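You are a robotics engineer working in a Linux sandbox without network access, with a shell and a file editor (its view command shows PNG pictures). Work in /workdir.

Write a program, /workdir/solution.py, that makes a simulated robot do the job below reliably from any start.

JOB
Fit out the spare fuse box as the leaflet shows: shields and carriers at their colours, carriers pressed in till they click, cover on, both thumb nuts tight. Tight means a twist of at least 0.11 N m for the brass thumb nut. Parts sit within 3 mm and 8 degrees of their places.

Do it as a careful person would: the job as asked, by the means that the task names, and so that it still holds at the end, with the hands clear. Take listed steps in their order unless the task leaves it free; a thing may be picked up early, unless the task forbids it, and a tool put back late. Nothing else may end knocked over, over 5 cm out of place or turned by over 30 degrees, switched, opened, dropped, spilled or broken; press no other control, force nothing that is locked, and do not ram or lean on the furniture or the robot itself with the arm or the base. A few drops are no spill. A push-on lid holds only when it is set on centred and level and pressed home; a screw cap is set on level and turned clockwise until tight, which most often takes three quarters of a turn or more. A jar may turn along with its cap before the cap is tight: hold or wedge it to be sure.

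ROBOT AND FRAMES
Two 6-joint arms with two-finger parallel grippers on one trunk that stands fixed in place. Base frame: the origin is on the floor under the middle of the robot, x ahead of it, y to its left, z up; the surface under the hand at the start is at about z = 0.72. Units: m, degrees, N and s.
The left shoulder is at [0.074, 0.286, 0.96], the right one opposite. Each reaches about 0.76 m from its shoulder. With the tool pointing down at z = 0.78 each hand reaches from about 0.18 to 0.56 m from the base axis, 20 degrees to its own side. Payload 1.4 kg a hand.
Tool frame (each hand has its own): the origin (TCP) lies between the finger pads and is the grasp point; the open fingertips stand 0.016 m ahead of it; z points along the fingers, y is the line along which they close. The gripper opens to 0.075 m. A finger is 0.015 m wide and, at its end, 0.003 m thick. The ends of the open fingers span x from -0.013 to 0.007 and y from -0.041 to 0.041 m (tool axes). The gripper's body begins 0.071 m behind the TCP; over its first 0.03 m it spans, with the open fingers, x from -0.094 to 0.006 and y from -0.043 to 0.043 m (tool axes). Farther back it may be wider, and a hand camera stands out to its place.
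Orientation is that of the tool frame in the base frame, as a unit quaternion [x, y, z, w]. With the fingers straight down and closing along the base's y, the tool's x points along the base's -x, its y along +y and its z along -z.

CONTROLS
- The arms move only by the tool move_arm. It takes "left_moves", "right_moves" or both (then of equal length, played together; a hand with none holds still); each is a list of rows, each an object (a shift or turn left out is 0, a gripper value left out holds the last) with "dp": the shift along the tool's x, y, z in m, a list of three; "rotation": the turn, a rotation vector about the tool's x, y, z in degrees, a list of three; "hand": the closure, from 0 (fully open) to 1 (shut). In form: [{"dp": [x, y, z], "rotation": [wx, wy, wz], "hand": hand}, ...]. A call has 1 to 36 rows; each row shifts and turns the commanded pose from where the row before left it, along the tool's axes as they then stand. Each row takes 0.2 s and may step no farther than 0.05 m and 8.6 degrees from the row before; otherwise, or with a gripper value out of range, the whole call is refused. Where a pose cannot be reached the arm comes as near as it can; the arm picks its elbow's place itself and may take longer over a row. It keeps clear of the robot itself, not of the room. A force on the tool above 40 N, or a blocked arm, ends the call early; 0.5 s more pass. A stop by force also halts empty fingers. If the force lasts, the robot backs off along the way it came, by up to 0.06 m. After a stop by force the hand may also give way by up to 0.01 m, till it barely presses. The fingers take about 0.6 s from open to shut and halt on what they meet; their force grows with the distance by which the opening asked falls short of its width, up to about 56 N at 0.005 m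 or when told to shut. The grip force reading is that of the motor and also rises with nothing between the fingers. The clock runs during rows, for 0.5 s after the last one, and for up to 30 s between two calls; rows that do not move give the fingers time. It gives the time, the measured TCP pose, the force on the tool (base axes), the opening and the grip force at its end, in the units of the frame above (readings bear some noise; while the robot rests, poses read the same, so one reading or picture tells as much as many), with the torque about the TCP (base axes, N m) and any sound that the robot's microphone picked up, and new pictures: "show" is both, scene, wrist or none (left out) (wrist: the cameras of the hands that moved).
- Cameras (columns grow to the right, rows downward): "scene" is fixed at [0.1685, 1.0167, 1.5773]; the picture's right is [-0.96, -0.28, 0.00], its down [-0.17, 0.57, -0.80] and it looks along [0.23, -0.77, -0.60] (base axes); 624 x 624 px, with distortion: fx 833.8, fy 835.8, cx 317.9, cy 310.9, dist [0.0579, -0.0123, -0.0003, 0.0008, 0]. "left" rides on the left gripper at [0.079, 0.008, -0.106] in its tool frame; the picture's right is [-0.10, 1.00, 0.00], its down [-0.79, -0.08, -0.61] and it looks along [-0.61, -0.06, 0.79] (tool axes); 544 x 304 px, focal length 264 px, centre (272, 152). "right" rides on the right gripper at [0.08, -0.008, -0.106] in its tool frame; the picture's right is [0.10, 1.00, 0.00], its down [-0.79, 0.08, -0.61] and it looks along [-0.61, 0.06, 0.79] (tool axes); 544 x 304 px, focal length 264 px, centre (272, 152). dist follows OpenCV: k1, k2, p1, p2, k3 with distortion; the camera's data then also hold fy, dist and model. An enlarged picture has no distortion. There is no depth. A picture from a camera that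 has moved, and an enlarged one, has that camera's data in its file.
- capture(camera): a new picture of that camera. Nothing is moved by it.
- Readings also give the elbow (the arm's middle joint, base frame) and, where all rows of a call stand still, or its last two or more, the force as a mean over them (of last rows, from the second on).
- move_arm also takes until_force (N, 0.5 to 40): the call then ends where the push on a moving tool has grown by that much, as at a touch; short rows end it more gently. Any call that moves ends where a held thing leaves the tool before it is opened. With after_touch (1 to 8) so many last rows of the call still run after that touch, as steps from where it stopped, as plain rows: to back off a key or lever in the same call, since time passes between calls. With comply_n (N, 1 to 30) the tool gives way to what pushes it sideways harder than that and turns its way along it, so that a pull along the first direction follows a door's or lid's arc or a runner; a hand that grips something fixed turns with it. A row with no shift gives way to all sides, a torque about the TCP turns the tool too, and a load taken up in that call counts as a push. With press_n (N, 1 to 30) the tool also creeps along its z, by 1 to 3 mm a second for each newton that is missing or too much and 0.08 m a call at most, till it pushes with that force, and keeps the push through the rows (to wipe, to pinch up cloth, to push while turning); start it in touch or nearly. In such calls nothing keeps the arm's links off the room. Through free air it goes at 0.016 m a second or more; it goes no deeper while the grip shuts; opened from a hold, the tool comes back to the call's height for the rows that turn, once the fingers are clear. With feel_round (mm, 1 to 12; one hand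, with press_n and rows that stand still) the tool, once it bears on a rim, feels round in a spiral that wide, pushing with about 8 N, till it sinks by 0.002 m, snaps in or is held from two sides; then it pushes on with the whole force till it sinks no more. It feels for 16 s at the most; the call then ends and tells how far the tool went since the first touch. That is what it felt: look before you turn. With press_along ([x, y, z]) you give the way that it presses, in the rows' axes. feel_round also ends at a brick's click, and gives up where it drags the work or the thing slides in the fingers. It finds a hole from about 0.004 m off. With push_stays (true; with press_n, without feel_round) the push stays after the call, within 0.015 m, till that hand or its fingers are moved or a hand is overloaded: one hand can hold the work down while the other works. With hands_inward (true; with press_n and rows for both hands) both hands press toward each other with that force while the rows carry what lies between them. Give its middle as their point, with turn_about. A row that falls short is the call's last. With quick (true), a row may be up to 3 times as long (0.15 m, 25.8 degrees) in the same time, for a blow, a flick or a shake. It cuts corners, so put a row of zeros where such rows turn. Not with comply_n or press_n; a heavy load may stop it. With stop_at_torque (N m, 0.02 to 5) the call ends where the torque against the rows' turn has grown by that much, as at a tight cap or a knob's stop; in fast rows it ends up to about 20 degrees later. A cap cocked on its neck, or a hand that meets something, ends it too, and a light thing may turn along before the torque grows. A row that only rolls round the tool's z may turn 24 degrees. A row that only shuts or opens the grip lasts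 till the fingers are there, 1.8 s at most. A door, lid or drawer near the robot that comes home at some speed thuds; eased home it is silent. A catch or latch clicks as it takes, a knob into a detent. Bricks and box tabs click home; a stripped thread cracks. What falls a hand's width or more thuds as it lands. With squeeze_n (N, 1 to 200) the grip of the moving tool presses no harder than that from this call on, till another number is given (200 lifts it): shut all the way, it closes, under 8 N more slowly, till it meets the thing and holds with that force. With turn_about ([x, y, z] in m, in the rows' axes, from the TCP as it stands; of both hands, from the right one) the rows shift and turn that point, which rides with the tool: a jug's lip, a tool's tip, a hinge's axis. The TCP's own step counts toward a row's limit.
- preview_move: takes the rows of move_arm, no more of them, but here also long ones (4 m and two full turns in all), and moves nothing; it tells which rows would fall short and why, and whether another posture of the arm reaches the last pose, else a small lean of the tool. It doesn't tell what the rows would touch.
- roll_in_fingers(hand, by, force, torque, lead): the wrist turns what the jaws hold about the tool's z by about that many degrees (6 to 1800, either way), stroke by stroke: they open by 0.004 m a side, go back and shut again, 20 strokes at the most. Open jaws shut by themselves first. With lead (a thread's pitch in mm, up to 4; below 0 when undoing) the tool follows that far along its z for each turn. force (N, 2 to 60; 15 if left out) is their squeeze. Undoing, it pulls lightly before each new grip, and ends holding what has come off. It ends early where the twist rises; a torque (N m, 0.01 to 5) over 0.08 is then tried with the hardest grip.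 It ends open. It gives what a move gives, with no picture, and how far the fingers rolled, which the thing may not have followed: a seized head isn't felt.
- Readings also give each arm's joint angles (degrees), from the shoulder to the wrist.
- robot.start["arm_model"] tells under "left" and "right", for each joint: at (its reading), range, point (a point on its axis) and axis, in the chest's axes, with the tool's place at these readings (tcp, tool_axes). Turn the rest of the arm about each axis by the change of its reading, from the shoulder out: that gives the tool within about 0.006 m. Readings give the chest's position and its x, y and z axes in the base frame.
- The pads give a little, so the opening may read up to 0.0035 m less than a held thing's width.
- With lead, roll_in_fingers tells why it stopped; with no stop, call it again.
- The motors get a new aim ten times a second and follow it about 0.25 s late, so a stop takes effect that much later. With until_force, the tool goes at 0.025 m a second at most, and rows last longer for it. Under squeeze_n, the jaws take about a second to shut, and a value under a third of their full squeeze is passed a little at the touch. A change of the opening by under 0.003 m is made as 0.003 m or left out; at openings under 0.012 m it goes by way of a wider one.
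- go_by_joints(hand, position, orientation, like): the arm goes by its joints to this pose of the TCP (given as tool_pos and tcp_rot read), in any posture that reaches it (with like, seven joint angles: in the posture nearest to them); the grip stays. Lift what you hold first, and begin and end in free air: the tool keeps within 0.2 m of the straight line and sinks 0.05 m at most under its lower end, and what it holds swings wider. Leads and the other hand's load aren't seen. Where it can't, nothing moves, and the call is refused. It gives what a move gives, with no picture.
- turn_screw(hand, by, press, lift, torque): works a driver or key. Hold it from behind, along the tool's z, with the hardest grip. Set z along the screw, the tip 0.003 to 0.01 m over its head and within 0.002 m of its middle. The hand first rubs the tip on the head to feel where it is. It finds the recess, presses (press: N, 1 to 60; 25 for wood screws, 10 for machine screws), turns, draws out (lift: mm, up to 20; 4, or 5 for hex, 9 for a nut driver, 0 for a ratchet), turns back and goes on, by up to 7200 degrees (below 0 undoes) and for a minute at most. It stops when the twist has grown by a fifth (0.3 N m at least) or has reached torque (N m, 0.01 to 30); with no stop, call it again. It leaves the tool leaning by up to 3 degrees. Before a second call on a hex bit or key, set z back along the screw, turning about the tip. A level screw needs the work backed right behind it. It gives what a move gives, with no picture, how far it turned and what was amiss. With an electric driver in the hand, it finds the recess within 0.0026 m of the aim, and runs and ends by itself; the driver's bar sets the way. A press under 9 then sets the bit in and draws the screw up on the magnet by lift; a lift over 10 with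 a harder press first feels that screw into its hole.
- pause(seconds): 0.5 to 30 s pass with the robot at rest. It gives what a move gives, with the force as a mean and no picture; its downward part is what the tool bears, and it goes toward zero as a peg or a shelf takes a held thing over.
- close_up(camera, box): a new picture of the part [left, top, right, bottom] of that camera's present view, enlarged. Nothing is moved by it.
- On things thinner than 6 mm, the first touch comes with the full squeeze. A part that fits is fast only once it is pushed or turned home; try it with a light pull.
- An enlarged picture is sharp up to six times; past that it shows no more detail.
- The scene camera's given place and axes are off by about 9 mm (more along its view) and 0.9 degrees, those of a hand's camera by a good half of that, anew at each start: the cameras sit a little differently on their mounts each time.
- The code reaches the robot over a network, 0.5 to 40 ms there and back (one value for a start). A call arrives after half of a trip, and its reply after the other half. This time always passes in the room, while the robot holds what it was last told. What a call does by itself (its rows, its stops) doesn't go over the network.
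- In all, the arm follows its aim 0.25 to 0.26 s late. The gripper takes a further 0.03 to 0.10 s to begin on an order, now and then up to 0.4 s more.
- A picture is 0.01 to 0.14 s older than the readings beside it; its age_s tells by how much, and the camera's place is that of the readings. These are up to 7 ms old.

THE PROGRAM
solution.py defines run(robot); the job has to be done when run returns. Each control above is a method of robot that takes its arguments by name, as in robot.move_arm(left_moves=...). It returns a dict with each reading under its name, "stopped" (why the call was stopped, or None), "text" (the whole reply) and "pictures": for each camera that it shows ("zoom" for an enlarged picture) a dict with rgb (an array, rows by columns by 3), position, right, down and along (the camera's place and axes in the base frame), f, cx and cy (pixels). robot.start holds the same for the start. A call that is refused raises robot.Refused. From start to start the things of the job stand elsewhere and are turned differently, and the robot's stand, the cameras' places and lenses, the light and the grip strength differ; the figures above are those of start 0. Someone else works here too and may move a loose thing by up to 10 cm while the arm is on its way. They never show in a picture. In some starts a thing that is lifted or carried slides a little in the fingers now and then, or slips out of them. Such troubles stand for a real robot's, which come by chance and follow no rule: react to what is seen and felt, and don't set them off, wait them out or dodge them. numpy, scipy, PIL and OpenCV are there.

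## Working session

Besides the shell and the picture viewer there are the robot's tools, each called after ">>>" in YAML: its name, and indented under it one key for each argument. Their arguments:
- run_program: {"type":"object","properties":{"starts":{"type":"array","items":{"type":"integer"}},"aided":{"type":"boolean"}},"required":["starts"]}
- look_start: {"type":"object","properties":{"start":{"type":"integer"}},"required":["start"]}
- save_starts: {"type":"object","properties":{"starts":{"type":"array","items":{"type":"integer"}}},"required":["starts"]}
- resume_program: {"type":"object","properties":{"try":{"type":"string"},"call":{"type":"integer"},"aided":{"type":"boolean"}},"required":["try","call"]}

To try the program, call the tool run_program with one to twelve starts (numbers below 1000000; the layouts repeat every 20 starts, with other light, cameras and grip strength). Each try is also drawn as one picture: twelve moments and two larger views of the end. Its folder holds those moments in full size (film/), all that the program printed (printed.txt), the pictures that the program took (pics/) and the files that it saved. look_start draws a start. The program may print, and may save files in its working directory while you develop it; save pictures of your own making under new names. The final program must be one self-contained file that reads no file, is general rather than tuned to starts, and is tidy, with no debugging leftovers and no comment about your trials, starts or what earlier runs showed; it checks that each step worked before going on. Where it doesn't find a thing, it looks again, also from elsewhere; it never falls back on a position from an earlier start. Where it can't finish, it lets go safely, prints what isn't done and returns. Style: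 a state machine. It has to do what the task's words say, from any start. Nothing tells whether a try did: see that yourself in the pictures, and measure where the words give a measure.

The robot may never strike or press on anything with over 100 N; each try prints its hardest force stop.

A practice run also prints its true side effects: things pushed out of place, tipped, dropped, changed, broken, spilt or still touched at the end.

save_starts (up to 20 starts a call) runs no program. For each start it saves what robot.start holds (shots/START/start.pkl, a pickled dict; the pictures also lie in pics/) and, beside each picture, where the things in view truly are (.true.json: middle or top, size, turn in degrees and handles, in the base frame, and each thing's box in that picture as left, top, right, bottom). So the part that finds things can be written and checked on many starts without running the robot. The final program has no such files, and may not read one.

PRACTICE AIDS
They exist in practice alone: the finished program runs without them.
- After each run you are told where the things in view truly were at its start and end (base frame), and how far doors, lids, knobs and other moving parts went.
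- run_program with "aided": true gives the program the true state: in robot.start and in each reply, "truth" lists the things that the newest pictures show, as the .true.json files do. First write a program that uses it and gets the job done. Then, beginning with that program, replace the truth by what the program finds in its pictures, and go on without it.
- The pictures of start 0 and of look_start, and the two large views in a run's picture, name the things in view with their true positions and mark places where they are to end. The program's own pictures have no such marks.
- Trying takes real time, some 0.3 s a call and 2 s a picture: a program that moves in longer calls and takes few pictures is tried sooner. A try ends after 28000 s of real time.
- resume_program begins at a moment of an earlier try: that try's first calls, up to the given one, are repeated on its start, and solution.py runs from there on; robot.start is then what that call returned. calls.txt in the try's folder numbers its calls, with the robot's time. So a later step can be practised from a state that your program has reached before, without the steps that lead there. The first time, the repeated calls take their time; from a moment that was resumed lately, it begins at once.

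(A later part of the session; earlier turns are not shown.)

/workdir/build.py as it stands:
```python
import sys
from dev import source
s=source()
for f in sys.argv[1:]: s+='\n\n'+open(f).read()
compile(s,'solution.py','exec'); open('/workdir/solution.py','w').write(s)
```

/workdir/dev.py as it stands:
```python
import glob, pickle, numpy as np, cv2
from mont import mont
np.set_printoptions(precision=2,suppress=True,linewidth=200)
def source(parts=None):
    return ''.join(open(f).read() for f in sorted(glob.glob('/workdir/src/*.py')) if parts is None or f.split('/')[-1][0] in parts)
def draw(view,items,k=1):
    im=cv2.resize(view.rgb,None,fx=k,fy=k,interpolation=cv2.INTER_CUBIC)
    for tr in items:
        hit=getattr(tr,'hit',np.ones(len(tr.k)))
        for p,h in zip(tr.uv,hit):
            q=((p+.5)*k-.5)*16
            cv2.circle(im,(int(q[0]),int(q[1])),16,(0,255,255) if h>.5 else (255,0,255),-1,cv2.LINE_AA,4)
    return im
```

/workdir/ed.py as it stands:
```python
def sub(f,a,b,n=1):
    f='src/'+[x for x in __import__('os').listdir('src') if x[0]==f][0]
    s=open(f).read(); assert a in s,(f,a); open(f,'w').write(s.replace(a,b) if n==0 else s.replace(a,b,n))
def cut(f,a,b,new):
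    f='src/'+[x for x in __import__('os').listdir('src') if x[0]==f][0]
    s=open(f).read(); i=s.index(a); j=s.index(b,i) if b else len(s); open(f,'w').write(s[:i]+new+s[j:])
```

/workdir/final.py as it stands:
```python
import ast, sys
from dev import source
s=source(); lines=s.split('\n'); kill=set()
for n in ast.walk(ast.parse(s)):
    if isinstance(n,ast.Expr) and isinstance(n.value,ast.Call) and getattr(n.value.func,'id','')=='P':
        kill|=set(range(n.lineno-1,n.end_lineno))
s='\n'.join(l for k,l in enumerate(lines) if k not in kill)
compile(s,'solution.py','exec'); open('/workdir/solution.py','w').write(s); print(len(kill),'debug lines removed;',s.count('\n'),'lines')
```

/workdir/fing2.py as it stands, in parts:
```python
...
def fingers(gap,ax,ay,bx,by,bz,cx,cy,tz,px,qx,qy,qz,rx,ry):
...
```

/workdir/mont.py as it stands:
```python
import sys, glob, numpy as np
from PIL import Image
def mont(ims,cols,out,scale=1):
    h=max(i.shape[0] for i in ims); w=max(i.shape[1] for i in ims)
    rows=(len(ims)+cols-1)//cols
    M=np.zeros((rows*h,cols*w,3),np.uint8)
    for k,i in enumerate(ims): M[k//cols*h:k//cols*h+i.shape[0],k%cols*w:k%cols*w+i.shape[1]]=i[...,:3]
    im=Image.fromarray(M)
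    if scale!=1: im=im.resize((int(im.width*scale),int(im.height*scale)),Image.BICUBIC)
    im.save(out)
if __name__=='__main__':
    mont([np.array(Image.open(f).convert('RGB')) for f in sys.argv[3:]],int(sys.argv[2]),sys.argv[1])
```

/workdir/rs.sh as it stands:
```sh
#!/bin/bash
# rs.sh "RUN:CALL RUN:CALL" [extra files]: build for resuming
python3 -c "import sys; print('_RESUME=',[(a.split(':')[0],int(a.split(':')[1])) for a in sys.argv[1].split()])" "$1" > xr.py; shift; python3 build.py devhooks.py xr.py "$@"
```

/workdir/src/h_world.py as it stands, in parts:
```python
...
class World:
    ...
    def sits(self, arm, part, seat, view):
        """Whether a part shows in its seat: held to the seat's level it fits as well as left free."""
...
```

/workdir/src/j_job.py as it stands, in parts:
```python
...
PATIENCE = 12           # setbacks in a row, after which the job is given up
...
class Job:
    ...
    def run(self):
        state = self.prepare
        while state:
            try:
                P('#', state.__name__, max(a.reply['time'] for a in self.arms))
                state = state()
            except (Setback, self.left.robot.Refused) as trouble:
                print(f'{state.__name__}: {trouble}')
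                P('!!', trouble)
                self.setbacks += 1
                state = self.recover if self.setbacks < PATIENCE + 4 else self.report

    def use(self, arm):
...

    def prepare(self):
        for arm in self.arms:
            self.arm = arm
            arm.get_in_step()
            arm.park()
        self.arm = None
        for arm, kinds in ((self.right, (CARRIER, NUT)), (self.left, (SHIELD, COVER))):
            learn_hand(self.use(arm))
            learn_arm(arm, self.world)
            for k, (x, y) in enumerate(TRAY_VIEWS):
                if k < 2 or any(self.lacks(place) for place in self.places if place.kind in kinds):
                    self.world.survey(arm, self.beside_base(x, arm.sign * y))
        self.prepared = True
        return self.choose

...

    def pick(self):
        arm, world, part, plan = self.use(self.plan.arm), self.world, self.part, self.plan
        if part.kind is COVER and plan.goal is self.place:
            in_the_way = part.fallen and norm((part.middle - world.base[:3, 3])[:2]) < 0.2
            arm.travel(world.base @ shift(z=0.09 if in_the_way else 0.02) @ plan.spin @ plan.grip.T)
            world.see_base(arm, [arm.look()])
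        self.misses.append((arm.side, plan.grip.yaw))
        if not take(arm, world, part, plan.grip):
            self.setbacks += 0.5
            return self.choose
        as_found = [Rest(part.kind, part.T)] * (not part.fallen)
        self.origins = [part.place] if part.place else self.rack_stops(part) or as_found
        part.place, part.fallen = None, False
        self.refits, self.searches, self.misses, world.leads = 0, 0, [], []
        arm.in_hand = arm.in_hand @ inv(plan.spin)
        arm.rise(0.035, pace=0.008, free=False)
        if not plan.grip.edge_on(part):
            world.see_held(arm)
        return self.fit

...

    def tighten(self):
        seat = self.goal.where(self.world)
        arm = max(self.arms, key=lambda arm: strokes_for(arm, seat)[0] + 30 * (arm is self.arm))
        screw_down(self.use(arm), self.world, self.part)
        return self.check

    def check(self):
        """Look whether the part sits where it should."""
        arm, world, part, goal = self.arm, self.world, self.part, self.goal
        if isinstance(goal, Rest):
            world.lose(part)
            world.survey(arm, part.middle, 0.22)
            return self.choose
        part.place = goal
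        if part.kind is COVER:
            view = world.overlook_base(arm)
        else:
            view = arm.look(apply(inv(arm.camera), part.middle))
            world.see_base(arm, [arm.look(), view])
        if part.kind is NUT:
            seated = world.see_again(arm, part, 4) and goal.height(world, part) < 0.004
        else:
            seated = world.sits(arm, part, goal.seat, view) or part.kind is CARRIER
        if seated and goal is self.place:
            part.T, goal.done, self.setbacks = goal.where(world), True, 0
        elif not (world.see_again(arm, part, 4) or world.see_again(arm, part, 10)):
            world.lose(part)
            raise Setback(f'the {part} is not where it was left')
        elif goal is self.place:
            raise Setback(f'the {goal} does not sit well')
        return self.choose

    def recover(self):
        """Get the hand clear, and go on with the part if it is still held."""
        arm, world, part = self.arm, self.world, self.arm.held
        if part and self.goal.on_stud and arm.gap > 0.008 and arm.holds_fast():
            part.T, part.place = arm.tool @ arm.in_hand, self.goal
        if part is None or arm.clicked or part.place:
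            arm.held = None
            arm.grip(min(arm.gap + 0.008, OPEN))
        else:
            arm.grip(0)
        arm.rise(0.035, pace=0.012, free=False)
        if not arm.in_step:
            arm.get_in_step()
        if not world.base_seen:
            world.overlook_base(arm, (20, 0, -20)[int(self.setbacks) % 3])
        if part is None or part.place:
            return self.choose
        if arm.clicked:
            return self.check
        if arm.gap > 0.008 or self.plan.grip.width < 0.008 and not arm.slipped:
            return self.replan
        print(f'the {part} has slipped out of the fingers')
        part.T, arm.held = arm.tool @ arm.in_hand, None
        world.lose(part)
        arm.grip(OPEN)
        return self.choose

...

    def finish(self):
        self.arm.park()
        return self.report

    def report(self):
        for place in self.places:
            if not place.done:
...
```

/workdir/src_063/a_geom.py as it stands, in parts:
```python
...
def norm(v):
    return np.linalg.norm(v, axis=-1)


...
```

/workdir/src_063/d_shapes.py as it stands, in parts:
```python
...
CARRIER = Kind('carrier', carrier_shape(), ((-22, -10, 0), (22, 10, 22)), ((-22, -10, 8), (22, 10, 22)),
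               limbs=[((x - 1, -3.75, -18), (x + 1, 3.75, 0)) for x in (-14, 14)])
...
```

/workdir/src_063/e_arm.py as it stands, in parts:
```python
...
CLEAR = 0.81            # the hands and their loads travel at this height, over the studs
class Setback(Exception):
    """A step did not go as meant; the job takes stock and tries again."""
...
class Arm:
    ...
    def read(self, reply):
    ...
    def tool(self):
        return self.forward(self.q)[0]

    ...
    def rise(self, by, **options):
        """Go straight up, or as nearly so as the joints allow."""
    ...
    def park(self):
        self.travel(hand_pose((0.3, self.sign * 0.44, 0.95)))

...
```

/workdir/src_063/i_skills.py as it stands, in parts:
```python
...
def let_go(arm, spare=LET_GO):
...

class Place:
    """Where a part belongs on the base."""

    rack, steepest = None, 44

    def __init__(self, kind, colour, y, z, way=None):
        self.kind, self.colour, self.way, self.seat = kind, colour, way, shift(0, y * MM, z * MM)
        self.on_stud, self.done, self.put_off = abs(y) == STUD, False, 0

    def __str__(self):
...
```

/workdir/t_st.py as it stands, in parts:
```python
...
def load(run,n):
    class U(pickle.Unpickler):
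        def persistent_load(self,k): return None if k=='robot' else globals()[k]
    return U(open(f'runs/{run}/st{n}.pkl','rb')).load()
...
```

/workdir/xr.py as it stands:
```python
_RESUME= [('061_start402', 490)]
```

View /workdir/v/carriers.png

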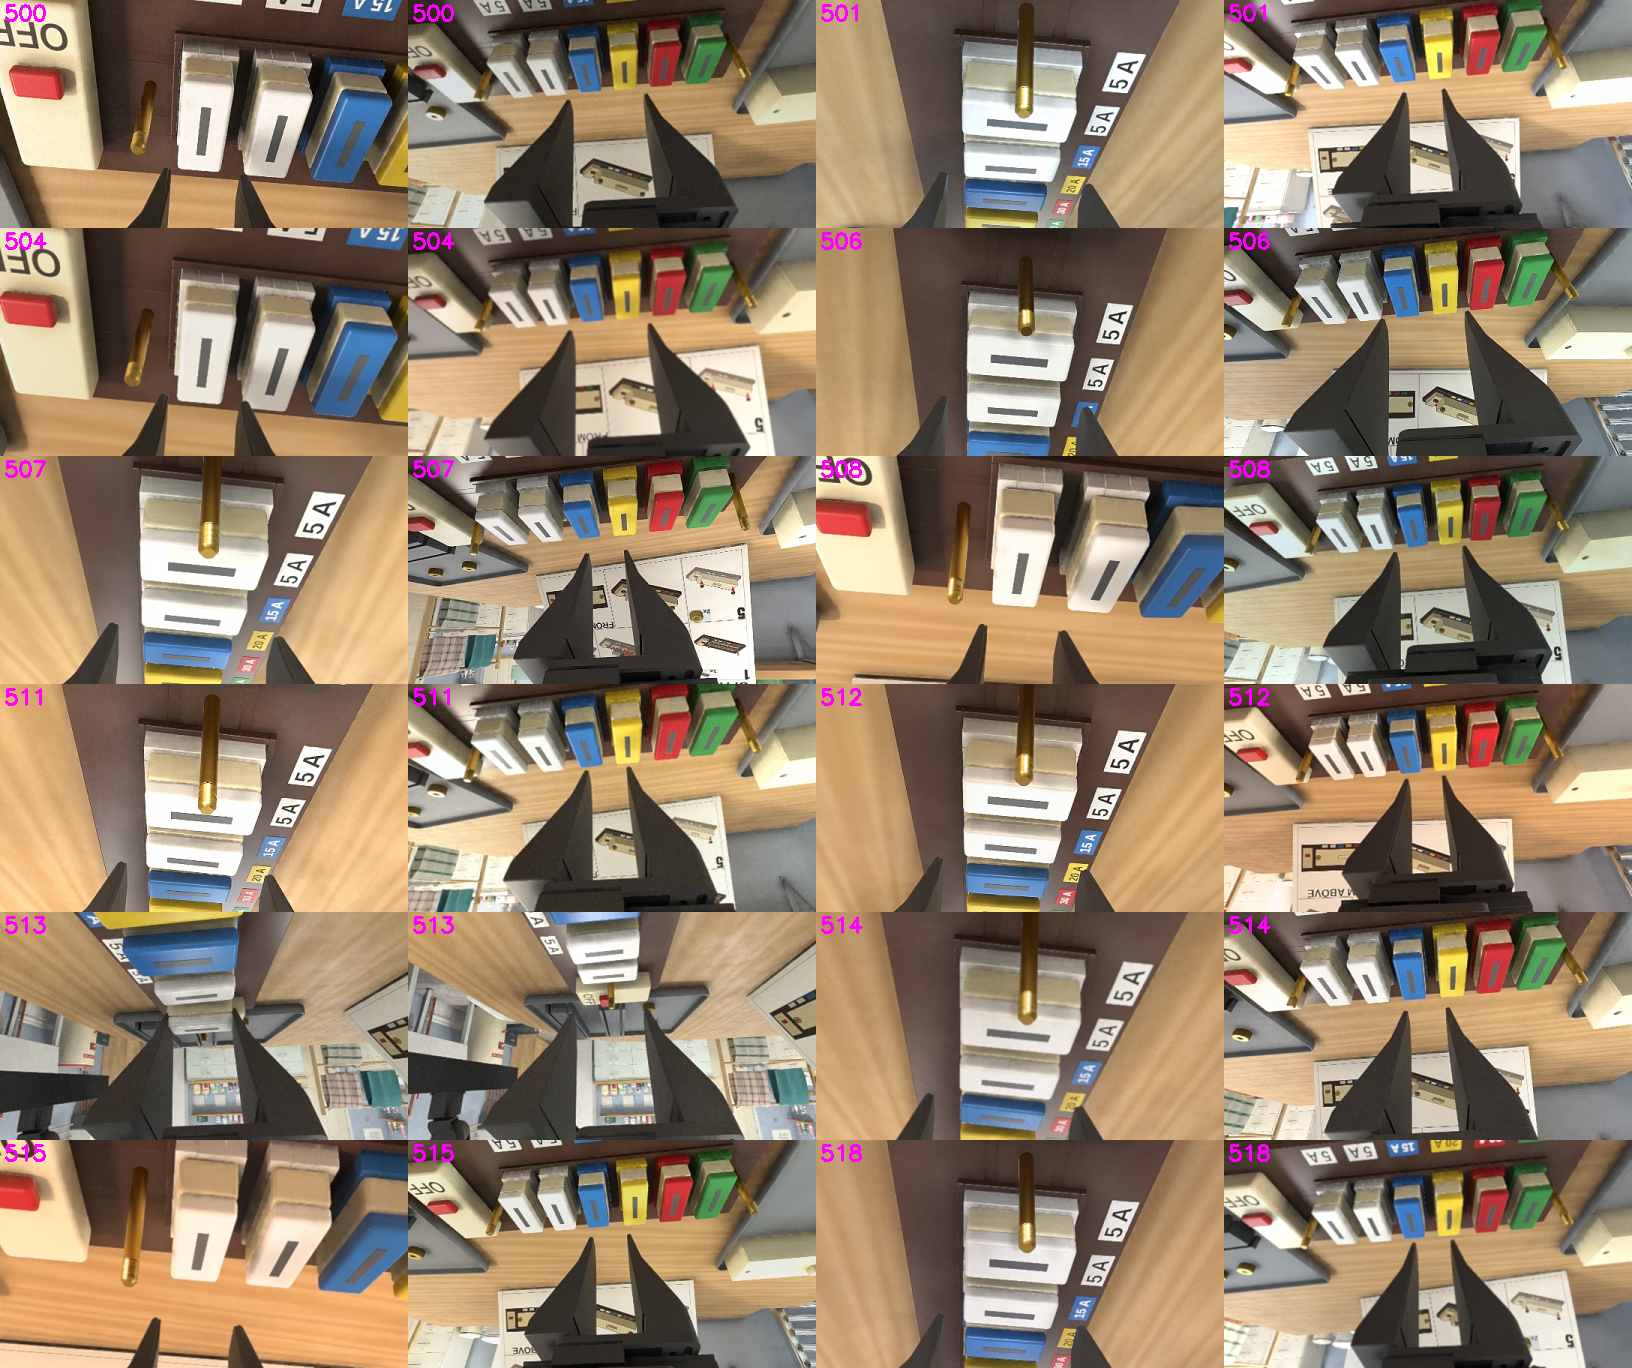

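View /workdir/v/nuts.png

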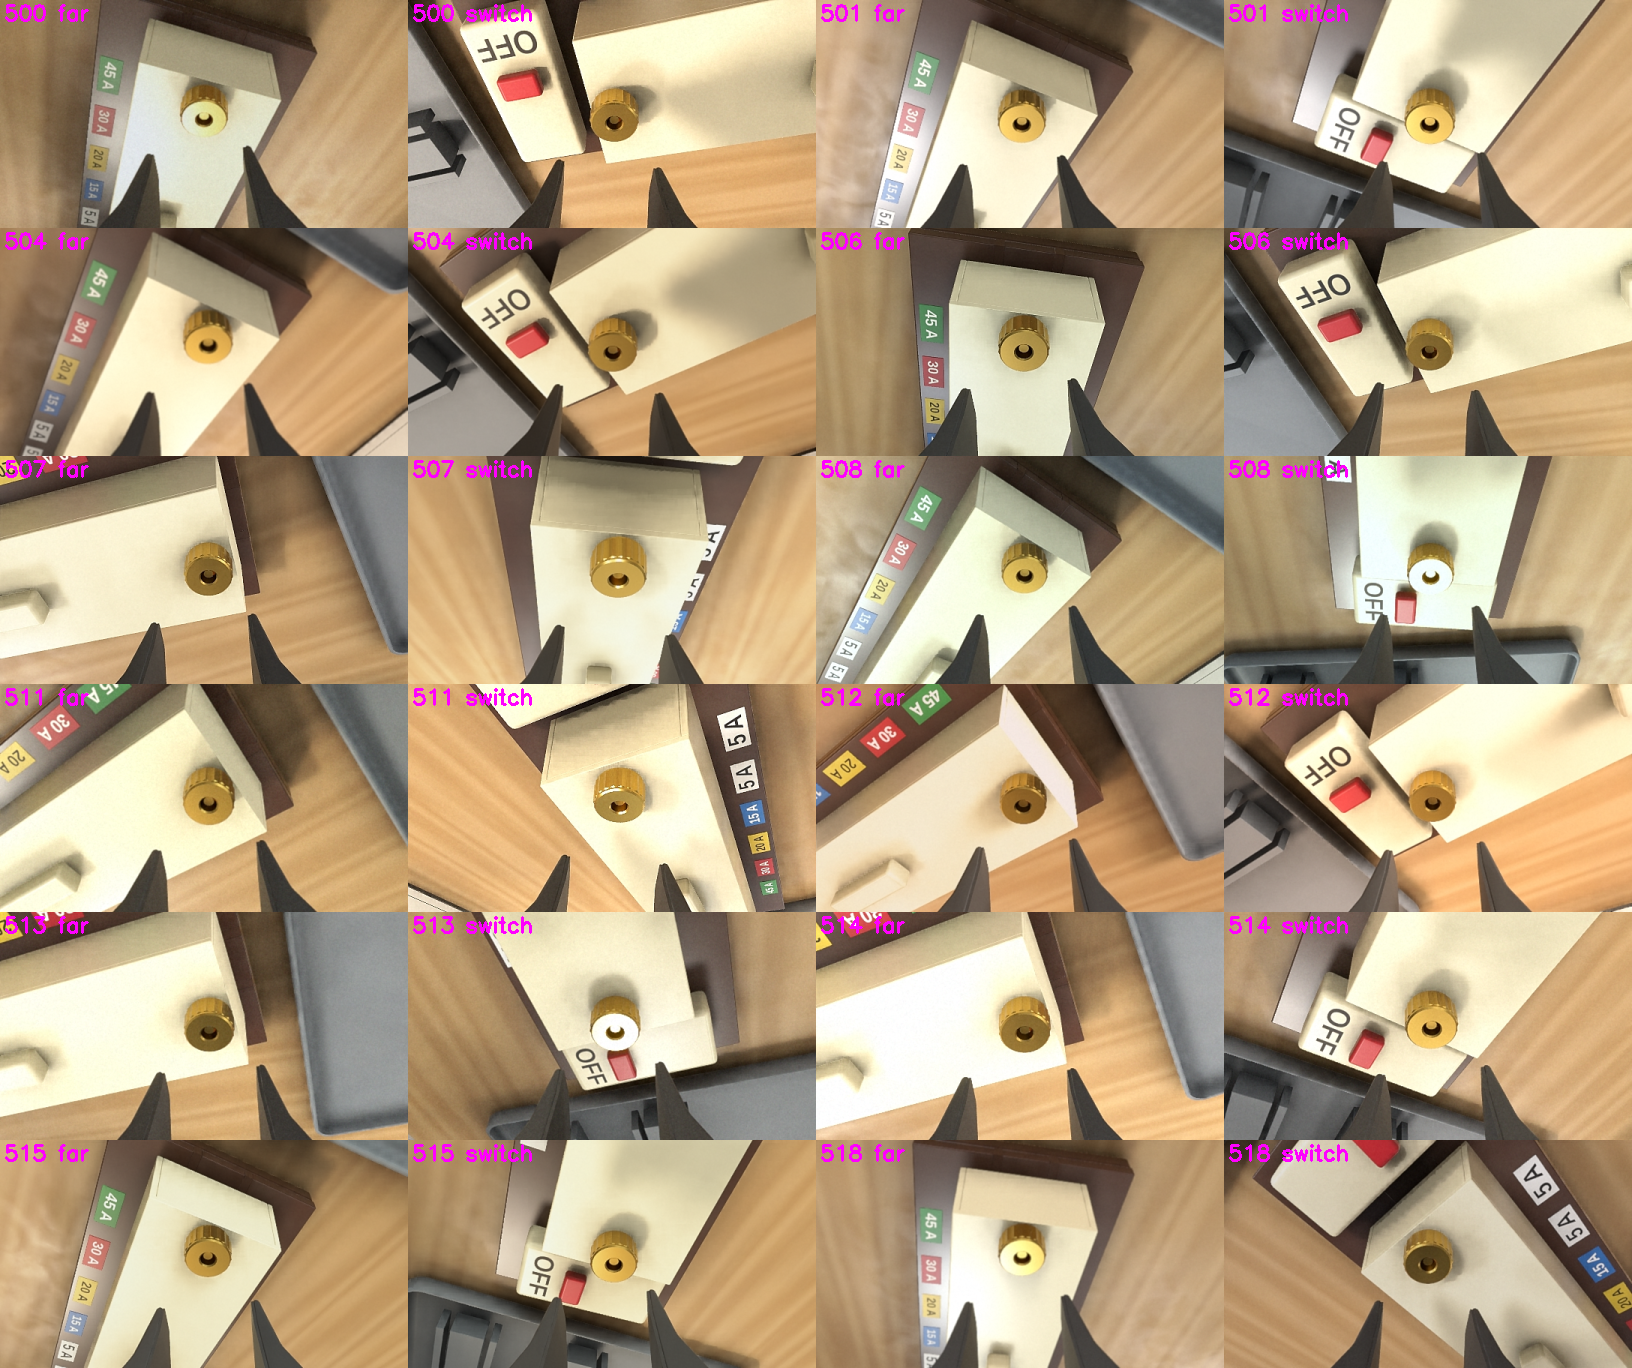

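```bash
cd /workdir && python3 - <<'EOF'
import glob,os,cv2,re
from mont import mont
F=sorted(glob.glob('runs/063_start513/pics/*.png'),key=lambda f:int(os.path.basename(f).split('_')[0]))
mont([cv2.imread(F[i])[...,::-1] for i in (260,261)],2,'v/a.png')
for d in sorted(glob.glob('runs/048_start*')+glob.glob('runs/061_start*')+glob.glob('runs/051_start*')):
    if not os.path.exists(d+'/log.txt'): continue
    L=open(d+'/log.txt').read().split('\n')
    ends=[a.split()[1:] for a,b in zip(L,L[1:]) if a.startswith('  push') and not b.startswith('  push')]
    tw=[re.findall(r'-?\d*\.\d*',a.split('[')[1])[-2:] for a,b in zip(L,L[1:]) if a.startswith('  stroke') and b.startswith('# check')]
    print(d[5:],[e[0]+('' if 'snap' in e else '?') for e in ends],tw)
EOF
```

```text
048_start200 ['21', '21', '21', '21', '21', '21'] [['0.45', '0.44'], ['0.34', '0.39']]
048_start201 ['21', '17', '21', '21', '21', '21'] [['0.32', '0.34'], ['0.3', '0.31']]
048_start202 ['21', '21', '21', '21', '21', '21'] [['0.39', '0.44'], ['0.27', '0.31']]
048_start204 ['21', '21', '21', '25', '21', '21'] [['0.27', '0.33'], ['0.25', '0.35']]
048_start206 ['21', '21', '21', '21', '21', '21'] [['0.34', '0.37'], ['0.28', '0.31']]
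048_start207 ['21', '21', '21', '21', '21', '21'] [['0.25', '0.25'], ['0.3', '0.36']]
048_start208 ['21', '21', '21', '21', '21', '21'] [['0.38', '0.32'], ['0.31', '0.34']]
048_start210 ['21', '21', '21', '21', '21', '21'] [['0.47', '0.51'], ['0.32', '0.38']]
048_start211 ['25', '21', '21', '21', '21', '21'] [['0.36', '0.33'], ['0.4', '0.36']]
048_start212 ['21', '21', '21', '21', '21'] []
048_start213 ['21', '21', '25', '21', '21', '21'] [['0.29', '0.3'], ['0.37', '0.39']]
048_start214 ['21', '25', '21', '21', '21', '17'] [['0.38', '0.35'], ['0.26', '0.33']]
051_start301 ['25', '34', '21', '21', '21', '21'] [['0.32', '0.25'], ['0.27', '0.33']]
051_start304 ['21', '21', '21', '29', '21', '21'] [['0.33', '0.36']]
051_start306 ['21', '21', '21', '21', '21', '21'] [['0.33', '0.34']]
051_start307 ['21', '21', '21', '21', '21', '21'] [['0.38', '0.37']]
051_start308 ['21', '21', '21', '21', '21', '17'] [['0.4', '0.45']]
051_start309 ['21', '21', '21', '21', '21', '21'] []
051_start310 ['17', '21', '21', '21', '21', '21'] [['0.26', '0.29']]
051_start311 ['21', '21', '34', '21', '21', '21'] [['0.47', '0.5'], ['0.48', '0.5']]
051_start312 ['21', '21', '21', '21', '21', '21'] [['0.27', '0.36']]
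051_start313 ['21', '21', '21', '34', '21', '25'] [['0.31', '0.33'], ['0.39', '0.39']]
051_start314 ['21', '21', '21', '21', '21', '21'] []
051_start315 ['21', '25', '25', '21', '21', '21'] [['0.42', '0.35'], ['0.34', '0.38']]
061_start400 ['21', '21', '21', '21', '21', '21'] [['0.27', '0.33'], ['0.38', '0.41']]
061_start402 ['21', '21', '21', '21', '21', '21'] []
061_start403 ['17', '21', '21', '21', '21', '21'] [['0.27', '0.34'], ['0.34', '0.38']]
061_start404 ['21', '21', '21', '21', '21', '21'] [['0.24', '0.27'], ['0.41', '0.4']]
061_start405 ['21', '21', '21', '21'] []
061_start409 ['21', '21', '21', '21', '21', '21'] [['0.3', '0.31'], ['0.27', '0.31']]
061_start410 ['21', '21', '21', '21', '21'] []
061_start413 ['32', '21', '21', '29', '21', '21'] [['0.25', '0.29'], ['0.31', '0.38']]
061_start416 ['21', '21', '21', '21', '21', '21'] [['0.26', '0.27'], ['0.49', '0.33']]
061_start417 ['21', '21', '21', '21', '21', '21'] [['0.31', '0.35'], ['0.42', '0.43']]
061_start418 ['21', '21', '21', '21', '21', '21'] [['0.25', '0.3'], ['0.26', '0.27']]
061_start419 ['21', '21', '21', '21', '21', '21'] [['0.33', '0.35'], ['0.34', '0.33']]
```

View /workdir/v/a.png

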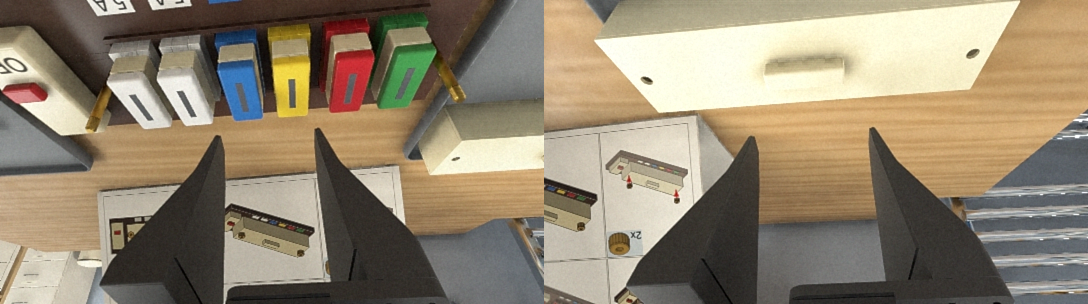

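```bash
cd /workdir && for d in 051_start301 051_start311 051_start313 061_start413; do echo $d; grep -n -B14 -A8 "push 3[24] snap" runs/$d/log.txt | grep "push 3\|blade\|sits\|==" ; done; python3 - <<'EOF'
import glob,re,numpy as np
R=[]
for d in sorted(glob.glob('runs/048_start*')+glob.glob('runs/061_start*')+glob.glob('runs/051_start*')):
    for l in open(d+'/log.txt'):
        if l.startswith('  sits') and 'carrier' in l:
            v=list(map(float,re.findall(r'-?\d+\.\d*(?:e-?\d+)?',l))); R.append(v[:5]+v[8:11])
R=np.array(R); print(len(R)); print(np.percentile(R,[0,2,10,50,90,98,100],axis=0).round(2))
ok=(R[:,0]>np.maximum(.6,R[:,1]-.08))&(np.linalg.norm(R[:,2:5],axis=1)<2.7); print('sits true',ok.mean())
EOF
```

```text
051_start301
323-  blade sweep [-0.86  0.54  0.35] [12.62  0.54  0.  ]
326-  blade upright [-2.35  2.75 -5.2 ] [ 0.65  0.22 -0.2 ]
334-  push 32 
335-  push 34 
336:  push 34 snap
339-  sits red carrier 0.80 0.85 [-0.31  0.54  0.15  0.02  0.   -0.21] [-1.92  0.81  2.53  0.49  1.   -0.05]
342-== yellow carrier -> yellow carrier in way 4 left 0.9 0 28 -1
051_start311
425-  blade sweep [-0.93  0.62 -0.39] [12.16  0.79  0.25]
428-  blade upright [-2.54  2.95 -5.63] [ 0.34  0.19 -0.22]
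436-  push 32 
437:  push 34 snap
440-  sits yellow carrier 0.80 0.84 [ 0.16  1.7   0.09 -0.08 -0.06  0.56] [-1.82  1.35  2.17 -1.52  0.45  0.46]
443-== blue carrier -> white carrier in way 2 right 2.4 0 35 -1
051_start313
535-  blade sweep [-1.93  3.54 -2.65] [11.25  1.27 -0.99]
538-  blade upright [-2.7   2.95 -6.12] [-0.05  0.49 -0.33]
546-  push 32 
547:  push 34 snap
550-  sits blue carrier 0.78 0.84 [-0.3   1.44  0.15 -0.05 -0.01  0.37] [-2.18  1.43  2.63 -0.68  1.23  0.33]
553-== white carrier -> white carrier in way 2 right 1.5 0 35 -1
061_start413
260-  blade hover [-3.57  1.38  6.36] [11.9  -0.1  -0.26]
263-  blade sweep [-0.24  2.45 -4.01] [11.93  0.71 -0.2 ]
266-  blade upright [-1.33  2.39 -6.71] [ 0.5  -0.1  -0.18]
274:  push 32 snap
277-  sits green carrier 0.84 0.86 [-0.22  0.79  0.09  0.02 -0.06  0.08] [-1.11  0.99  1.43  0.34  0.12  0.14]
280-== red carrier -> red carrier in way 5 left 2.6 0 35 -1
257
[[ 0.53  0.62 -0.8  -2.05 -0.1  -7.01 -6.12 -1.2 ]
 [ 0.71  0.74 -0.56 -1.52 -0.08 -4.71 -4.58 -0.67]
 [ 0.75  0.77 -0.28 -1.24 -0.05 -3.22 -2.34 -0.1 ]
 [ 0.8   0.82  0.07 -0.49  0.02 -1.49 -0.75  1.41]
 [ 0.83  0.85  0.77  0.82  0.09  0.31  0.94  3.22]
 [ 0.85  0.85  1.18  1.34  0.13  1.49  1.42  4.99]
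 [ 0.85  0.86  1.86  2.09  0.15  1.97  2.09  6.66]]
sits true 0.9299610894941635
```

```bash
cd /workdir && cat > e5.py <<'EOF'
from ed import *
sub('j',"seated = world.sits(arm, part, goal.seat, view) or part.kind is CARRIER",
        "seated = part.kind is CARRIER and arm.clicked or world.sits(arm, part, goal.seat, view)")
sub('j','''        """Look whether the part sits where it should."""''','''        """Look whether the part sits where it should; a carrier that has clicked does."""''')
sub('j','''                state = self.recover if self.setbacks < PATIENCE + 4 else self.report
''','''                if self.setbacks < PATIENCE + 4:
                    state = self.recover
                else:
                    state = self.report if state == self.finish else self.finish
''')
sub('j','''    def finish(self):
        self.arm.park()
''','''    def finish(self):
        """Leave the hands empty and clear of the work."""
        if self.arm.held:
            abandon(self.arm)
        self.arm.park()
''')
sub('j','''    def prepare(self):
''','''    def prepare(self):
        """Learn each arm's errors, and find the base and the parts."""
''')
sub('j','''    def pick(self):
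''','''    def pick(self):
        """Take the part as planned, lift it, and see that it is in the fingers."""
''')
sub('j','''    def tighten(self):
''','''    def tighten(self):
        """Screw the nut down with the arm that gets farthest round its stud."""
''')
sub('i','''class Place:
''','''def abandon(arm):
    """Lower the held part till it rests on whatever is under it, and let go."""
    for _ in range(30):
        before = arm.tool[2, 3]
        arm.rise(-0.008, pace=0.004, free=False)
        P('  lower', before, arm.tool[2, 3])
        if before - arm.tool[2, 3] < 0.002:
            break
    let_go(arm)


class Place:
''')
EOF
python3 e5.py; cat > x_fail.py <<'EOF'
def set_shield(arm, world, place, side): raise Setback('test: no way in')
def set_down(arm, T): raise Setback('test: no way down')
EOF
grep -n "@ call" runs/061_start402/log.txt | head -3
```

```text
18:@ call 43
25:@ call 50
29:@ call 52
```

```bash
cd /workdir && ./rs.sh "061_start402:43" x_fail.py && tail -8 solution.py
```

```text
def _prep(job): pass


_RESUME= [('061_start402', 43)]


def set_shield(arm, world, place, side): raise Setback('test: no way in')
def set_down(arm, T): raise Setback('test: no way down')
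```

>>> resume_program:
  try: "061_start402"
  call: 43

```text
start 402: the program ran to its end; ended at 176 s after 53 calls; force stops 0; side effects: none; picture: runs/064_start402/film.png
truly, at the start (base frame, m): six-way fuse base middle [0.456, 0.014, 0.755], turned -85.0 degrees; green fuse shield middle [0.481, 0.337, 0.73], turned 57.0 degrees; red fuse shield middle [0.385, 0.405, 0.73], turned -94.0 degrees; yellow fuse shield middle [0.462, 0.26, 0.73], turned -94.0 degrees; blue fuse shield middle [0.376, 0.266, 0.73], turned -94.0 degrees; white fuse shield middle [0.471, 0.4, 0.73], turned -94.0 degrees; white fuse shield middle [0.381, 0.335, 0.73], turned -94.0 degrees; fuse cover middle [0.56, 0.324, 0.75], turned -94.0 degrees; green fuse carrier middle [0.396, -0.355, 0.745], turned -90.0 degrees; red fuse carrier middle [0.482, -0.215, 0.745], turned -90.0 degrees; yellow fuse carrier middle [0.396, -0.215, 0.745], turned -90.0 degrees; blue fuse carrier middle [0.482, -0.285, 0.745], turned -90.0 degrees; white fuse carrier middle [0.396, -0.285, 0.745], turned -90.0 degrees; white fuse carrier middle [0.482, -0.355, 0.745], turned -90.0 degrees; brass thumb nut middle [0.55, -0.248, 0.73], turned 46.0 degrees; brass thumb nut middle [0.568, -0.302, 0.73], turned -123.0 degrees
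truly, at the end (base frame, m): six-way fuse base middle [0.456, 0.014, 0.755], turned -85.0 degrees; green fuse shield middle [0.481, 0.337, 0.73], turned 57.0 degrees; red fuse shield middle [0.386, 0.405, 0.73], turned -92.0 degrees; yellow fuse shield middle [0.463, 0.258, 0.73], turned -91.0 degrees; blue fuse shield middle [0.376, 0.266, 0.73], turned -94.0 degrees; white fuse shield middle [0.421, 0.33, 0.73], turned -61.0 degrees; white fuse shield middle [0.433, 0.284, 0.73], turned -68.0 degrees; fuse cover middle [0.56, 0.324, 0.75], turned -94.0 degrees; green fuse carrier middle [0.396, -0.355, 0.745], turned -90.0 degrees; red fuse carrier middle [0.482, -0.215, 0.745], turned -90.0 degrees; yellow fuse carrier middle [0.396, -0.215, 0.745], turned -90.0 degrees; white fuse carrier middle [0.396, -0.285, 0.745], turned -90.0 degrees; white fuse carrier middle [0.482, -0.355, 0.745], turned -90.0 degrees; brass thumb nut middle [0.55, -0.248, 0.73], turned 46.0 degrees; brass thumb nut middle [0.568, -0.302, 0.73], turned -123.0 degrees; fuse carrier tray middle [0.488, -0.285, 0.731], turned -90.0 degrees
fit: test: no way in
fit: test: no way in
fit: test: no way in
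fit: test: no way down
fit: test: no way down
fit: test: no way down
fit: test: no way down
fit: test: no way down
fit: test: no way down
fit: test: no way down
fit: test: no way down
fit: test: no way down
fit: test: no way down
fit: test: no way down
fit: test: no way down
fit: test: no way down
not done: the white shield in way 1
not done: the white shield in way 2
not done: the blue shield in way 3
not done: the green shield in way 6
not done: the red shield in way 5
not done: the yellow shield in way 4
not done: the green carrier in way 6
not done: the red carrier in way 5
not done: the yellow carrier in way 4
not done: the blue carrier in way 3
not done: the white carrier in way 2
not done: the white carrier in way 1
not done: the cream cover
not done: the brass nut
not done: the brass nut
```

```bash
cd /workdir && grep "lower" runs/064_start402/log.txt | awk '{printf "%.3f ", $3}'
```

```text
0.945 
```

```bash
cd /workdir && grep "lower" runs/064_start402/log.txt; python3 - <<'EOF'
import pickle,numpy as np
np.set_printoptions(precision=1,suppress=True,linewidth=200)
M=pickle.load(open('runs/064_start402/mov.pkl','rb'))
for m in M[-6:]: print(m['k'],m['q0'],m['path'][-1],m['q'])
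EOF
tail -12 runs/064_start402/calls.txt
```

```text
  lower 0.9356577313064871 0.9453615300642898
{'pace': 0.012, 'free': False} [-13.1  37.5  84.4  49.   88.  -13.6] [-13.1  35.3  79.8  55.9  88.  -13.6] [-13.1  35.8  78.9  56.6  88.  -13.6]
{'pace': 0.012, 'free': False} [-13.1  35.8  78.9  56.6  88.  -13.6] [-13.1  34.6  72.8  63.9  88.  -13.6] [-13.   34.8  72.4  64.5  88.  -13.5]
{'pace': 0.012, 'free': False} [-13.   34.8  72.5  64.5  88.  -13.5] [-13.   34.8  64.6  72.4  88.  -13.5] [-12.9  34.8  64.5  72.6  88.  -13.5]
{'pace': 0.012, 'free': False} [-12.9  34.8  64.4  72.7  88.  -13.5] [-12.9  36.3  54.   81.6  88.  -13.5] [-13.1  37.   52.8  82.4  88.  -13.5]
{'pace': 0.012, 'free': False} [-13.8 -55.3 172.8 -14.2  87.  -14. ] [-13.8 -58.5 163.9  -2.2  87.  -14. ] [-13.6 -58.9 163.8  -2.8  87.1 -14. ]
{'pace': 0.03, 'rest': 4} [-13.6 -58.9 163.8  -2.8  87.1 -14. ] [-28.8   8.6 101.2  69.4  90.  -23.5] [-28.9   8.4 101.3  69.7  89.8 -23.6]
85 151.5 s move_arm
86 153.6 s move_arm
87 154.8 s move_arm
88 156.9 s move_arm
89 158.1 s move_arm
90 163.7 s move_arm
91 164.5 s move_arm
92 165.2 s go_by_joints
93 167.4 s move_arm
94 168.8 s move_arm
95 171.3 s move_arm
96 175.9 s move_arm
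```

```bash
cd /workdir && cat > e6.py <<'EOF'
from ed import *
sub('i','''        if before - arm.tool[2, 3] < 0.002:
            break
    let_go(arm)
''','''        if before - 0.002 < arm.tool[2, 3] < CLEAR + 0.04:
            return let_go(arm)
    raise Setback(f'the {arm.held} finds nothing to rest on')
''')
sub('j','''        arm.rise(0.035, pace=0.012, free=False)
        if not arm.in_step:''','''        if arm.tool[2, 3] < CLEAR + 0.08:
            arm.rise(0.035, pace=0.012, free=False)
        if not arm.in_step:''')
EOF
python3 e6.py; ./rs.sh "061_start402:43" x_fail.py
```

```text
(no output)
```

>>> resume_program:
  try: "061_start402"
  call: 43

```text
start 402: the program ran to its end; ended at 201 s after 63 calls; force stops 0; side effects: none; picture: runs/065_start402/film.png
truly, at the start (base frame, m): six-way fuse base middle [0.456, 0.014, 0.755], turned -85.0 degrees; green fuse shield middle [0.481, 0.337, 0.73], turned 57.0 degrees; red fuse shield middle [0.385, 0.405, 0.73], turned -94.0 degrees; yellow fuse shield middle [0.462, 0.26, 0.73], turned -94.0 degrees; blue fuse shield middle [0.376, 0.266, 0.73], turned -94.0 degrees; white fuse shield middle [0.471, 0.4, 0.73], turned -94.0 degrees; white fuse shield middle [0.381, 0.335, 0.73], turned -94.0 degrees; fuse cover middle [0.56, 0.324, 0.75], turned -94.0 degrees; green fuse carrier middle [0.396, -0.355, 0.745], turned -90.0 degrees; red fuse carrier middle [0.482, -0.215, 0.745], turned -90.0 degrees; yellow fuse carrier middle [0.396, -0.215, 0.745], turned -90.0 degrees; blue fuse carrier middle [0.482, -0.285, 0.745], turned -90.0 degrees; white fuse carrier middle [0.396, -0.285, 0.745], turned -90.0 degrees; white fuse carrier middle [0.482, -0.355,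 0.745], turned -90.0 degrees; brass thumb nut middle [0.55, -0.248, 0.73], turned 46.0 degrees; brass thumb nut middle [0.568, -0.302, 0.73], turned -123.0 degrees
truly, at the end (base frame, m): six-way fuse base middle [0.456, 0.014, 0.755], turned -85.0 degrees; green fuse shield middle [0.481, 0.337, 0.73], turned 57.0 degrees; red fuse shield middle [0.385, 0.405, 0.73], turned -94.0 degrees; yellow fuse shield middle [0.462, 0.26, 0.73], turned -94.0 degrees; blue fuse shield middle [0.376, 0.266, 0.73], turned -94.0 degrees; white fuse shield middle [0.457, 0.396, 0.73], turned -94.0 degrees; white fuse shield middle [0.43, 0.298, 0.73], turned -99.0 degrees; fuse cover middle [0.56, 0.324, 0.75], turned -94.0 degrees; green fuse carrier middle [0.396, -0.355, 0.745], turned -90.0 degrees; red fuse carrier middle [0.482, -0.215, 0.745], turned -90.0 degrees; yellow fuse carrier middle [0.396, -0.215, 0.745], turned -90.0 degrees; white fuse carrier middle [0.396, -0.285, 0.745], turned -90.0 degrees; white fuse carrier middle [0.482, -0.355, 0.745], turned -90.0 degrees; brass thumb nut middle [0.55, -0.248, 0.73], turned 46.0 degrees; brass thumb nut middle [0.568, -0.302, 0.73], turned -123.0 degrees; fuse carrier tray middle [0.488, -0.285, 0.731], turned -90.0 degrees
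fit: test: no way in
fit: test: no way in
fit: test: no way in
fit: test: no way down
fit: test: no way down
fit: test: no way down
fit: test: no way down
fit: test: no way down
fit: test: no way down
fit: test: no way down
fit: test: no way down
fit: test: no way down
fit: test: no way down
fit: test: no way down
fit: test: no way down
fit: test: no way down
not done: the white shield in way 1
not done: the white shield in way 2
not done: the blue shield in way 3
not done: the green shield in way 6
not done: the red shield in way 5
not done: the yellow shield in way 4
not done: the green carrier in way 6
not done: the red carrier in way 5
not done: the yellow carrier in way 4
not done: the blue carrier in way 3
not done: the white carrier in way 2
not done: the white carrier in way 1
not done: the cream cover
not done: the brass nut
not done: the brass nut
```

```bash
cd /workdir && grep "lower" runs/065_start402/log.txt | awk '{printf "%.3f ", $3}'; echo; head -22 runs/065_start402/log.txt
```

```text
0.902 0.893 0.885 0.877 0.864 0.855 0.847 0.838 0.830 0.819 0.810 0.801 0.791 0.782 0.773 0.764 0.754 0.744 0.743 
resume ('061_start402', 43)
# choose 86.2
@ call 43
== white shield -> white shield in way 1 left 0.5 180 10 1
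# pick 86.2
   see white shield 0.83 [-2.49 -0.37 -2.7  -0.27 -0.04  0.38]
   off [-2.53  0.45 52.59]
   see white shield 0.09 [-1.2   1.41 -0.23 -0.03 -0.21 -0.46]
# choose 96.2
@ call 50
# search 96.2
   hunt white shield 0.29 0.58 56 [533.45 327.52 767.76] [-0.02  0.65  0.76]
# choose 100.1
@ call 52
# search 100.1
   hunt white shield 0.58 0.85 129 [430.45 290.77 728.92] [-0.02  0.04  1.  ]
   see white shield 0.84 [ 0.13 -0.15 -0.46 -0.92  0.34  0.06]
# choose 110.2
@ call 55
== white shield -> white shield in way 1 left 1.5 180 10 1
# pick 110.2
   see white shield 0.84 [-0.22 -1.15 -0.69 -0.19 -0.53  0.4 ]
```

```bash
cd /workdir && python3 final.py && python3 lint.py | tail -3 && grep -c "\bP(\|open(\|pickle\|truth" solution.py; cp -r src src_066; cp solution.py final_066.py
```

```text
25 debug lines removed; 2445 lines
unused globals {'run'}
unused methods []
unused attrs set()
0
```

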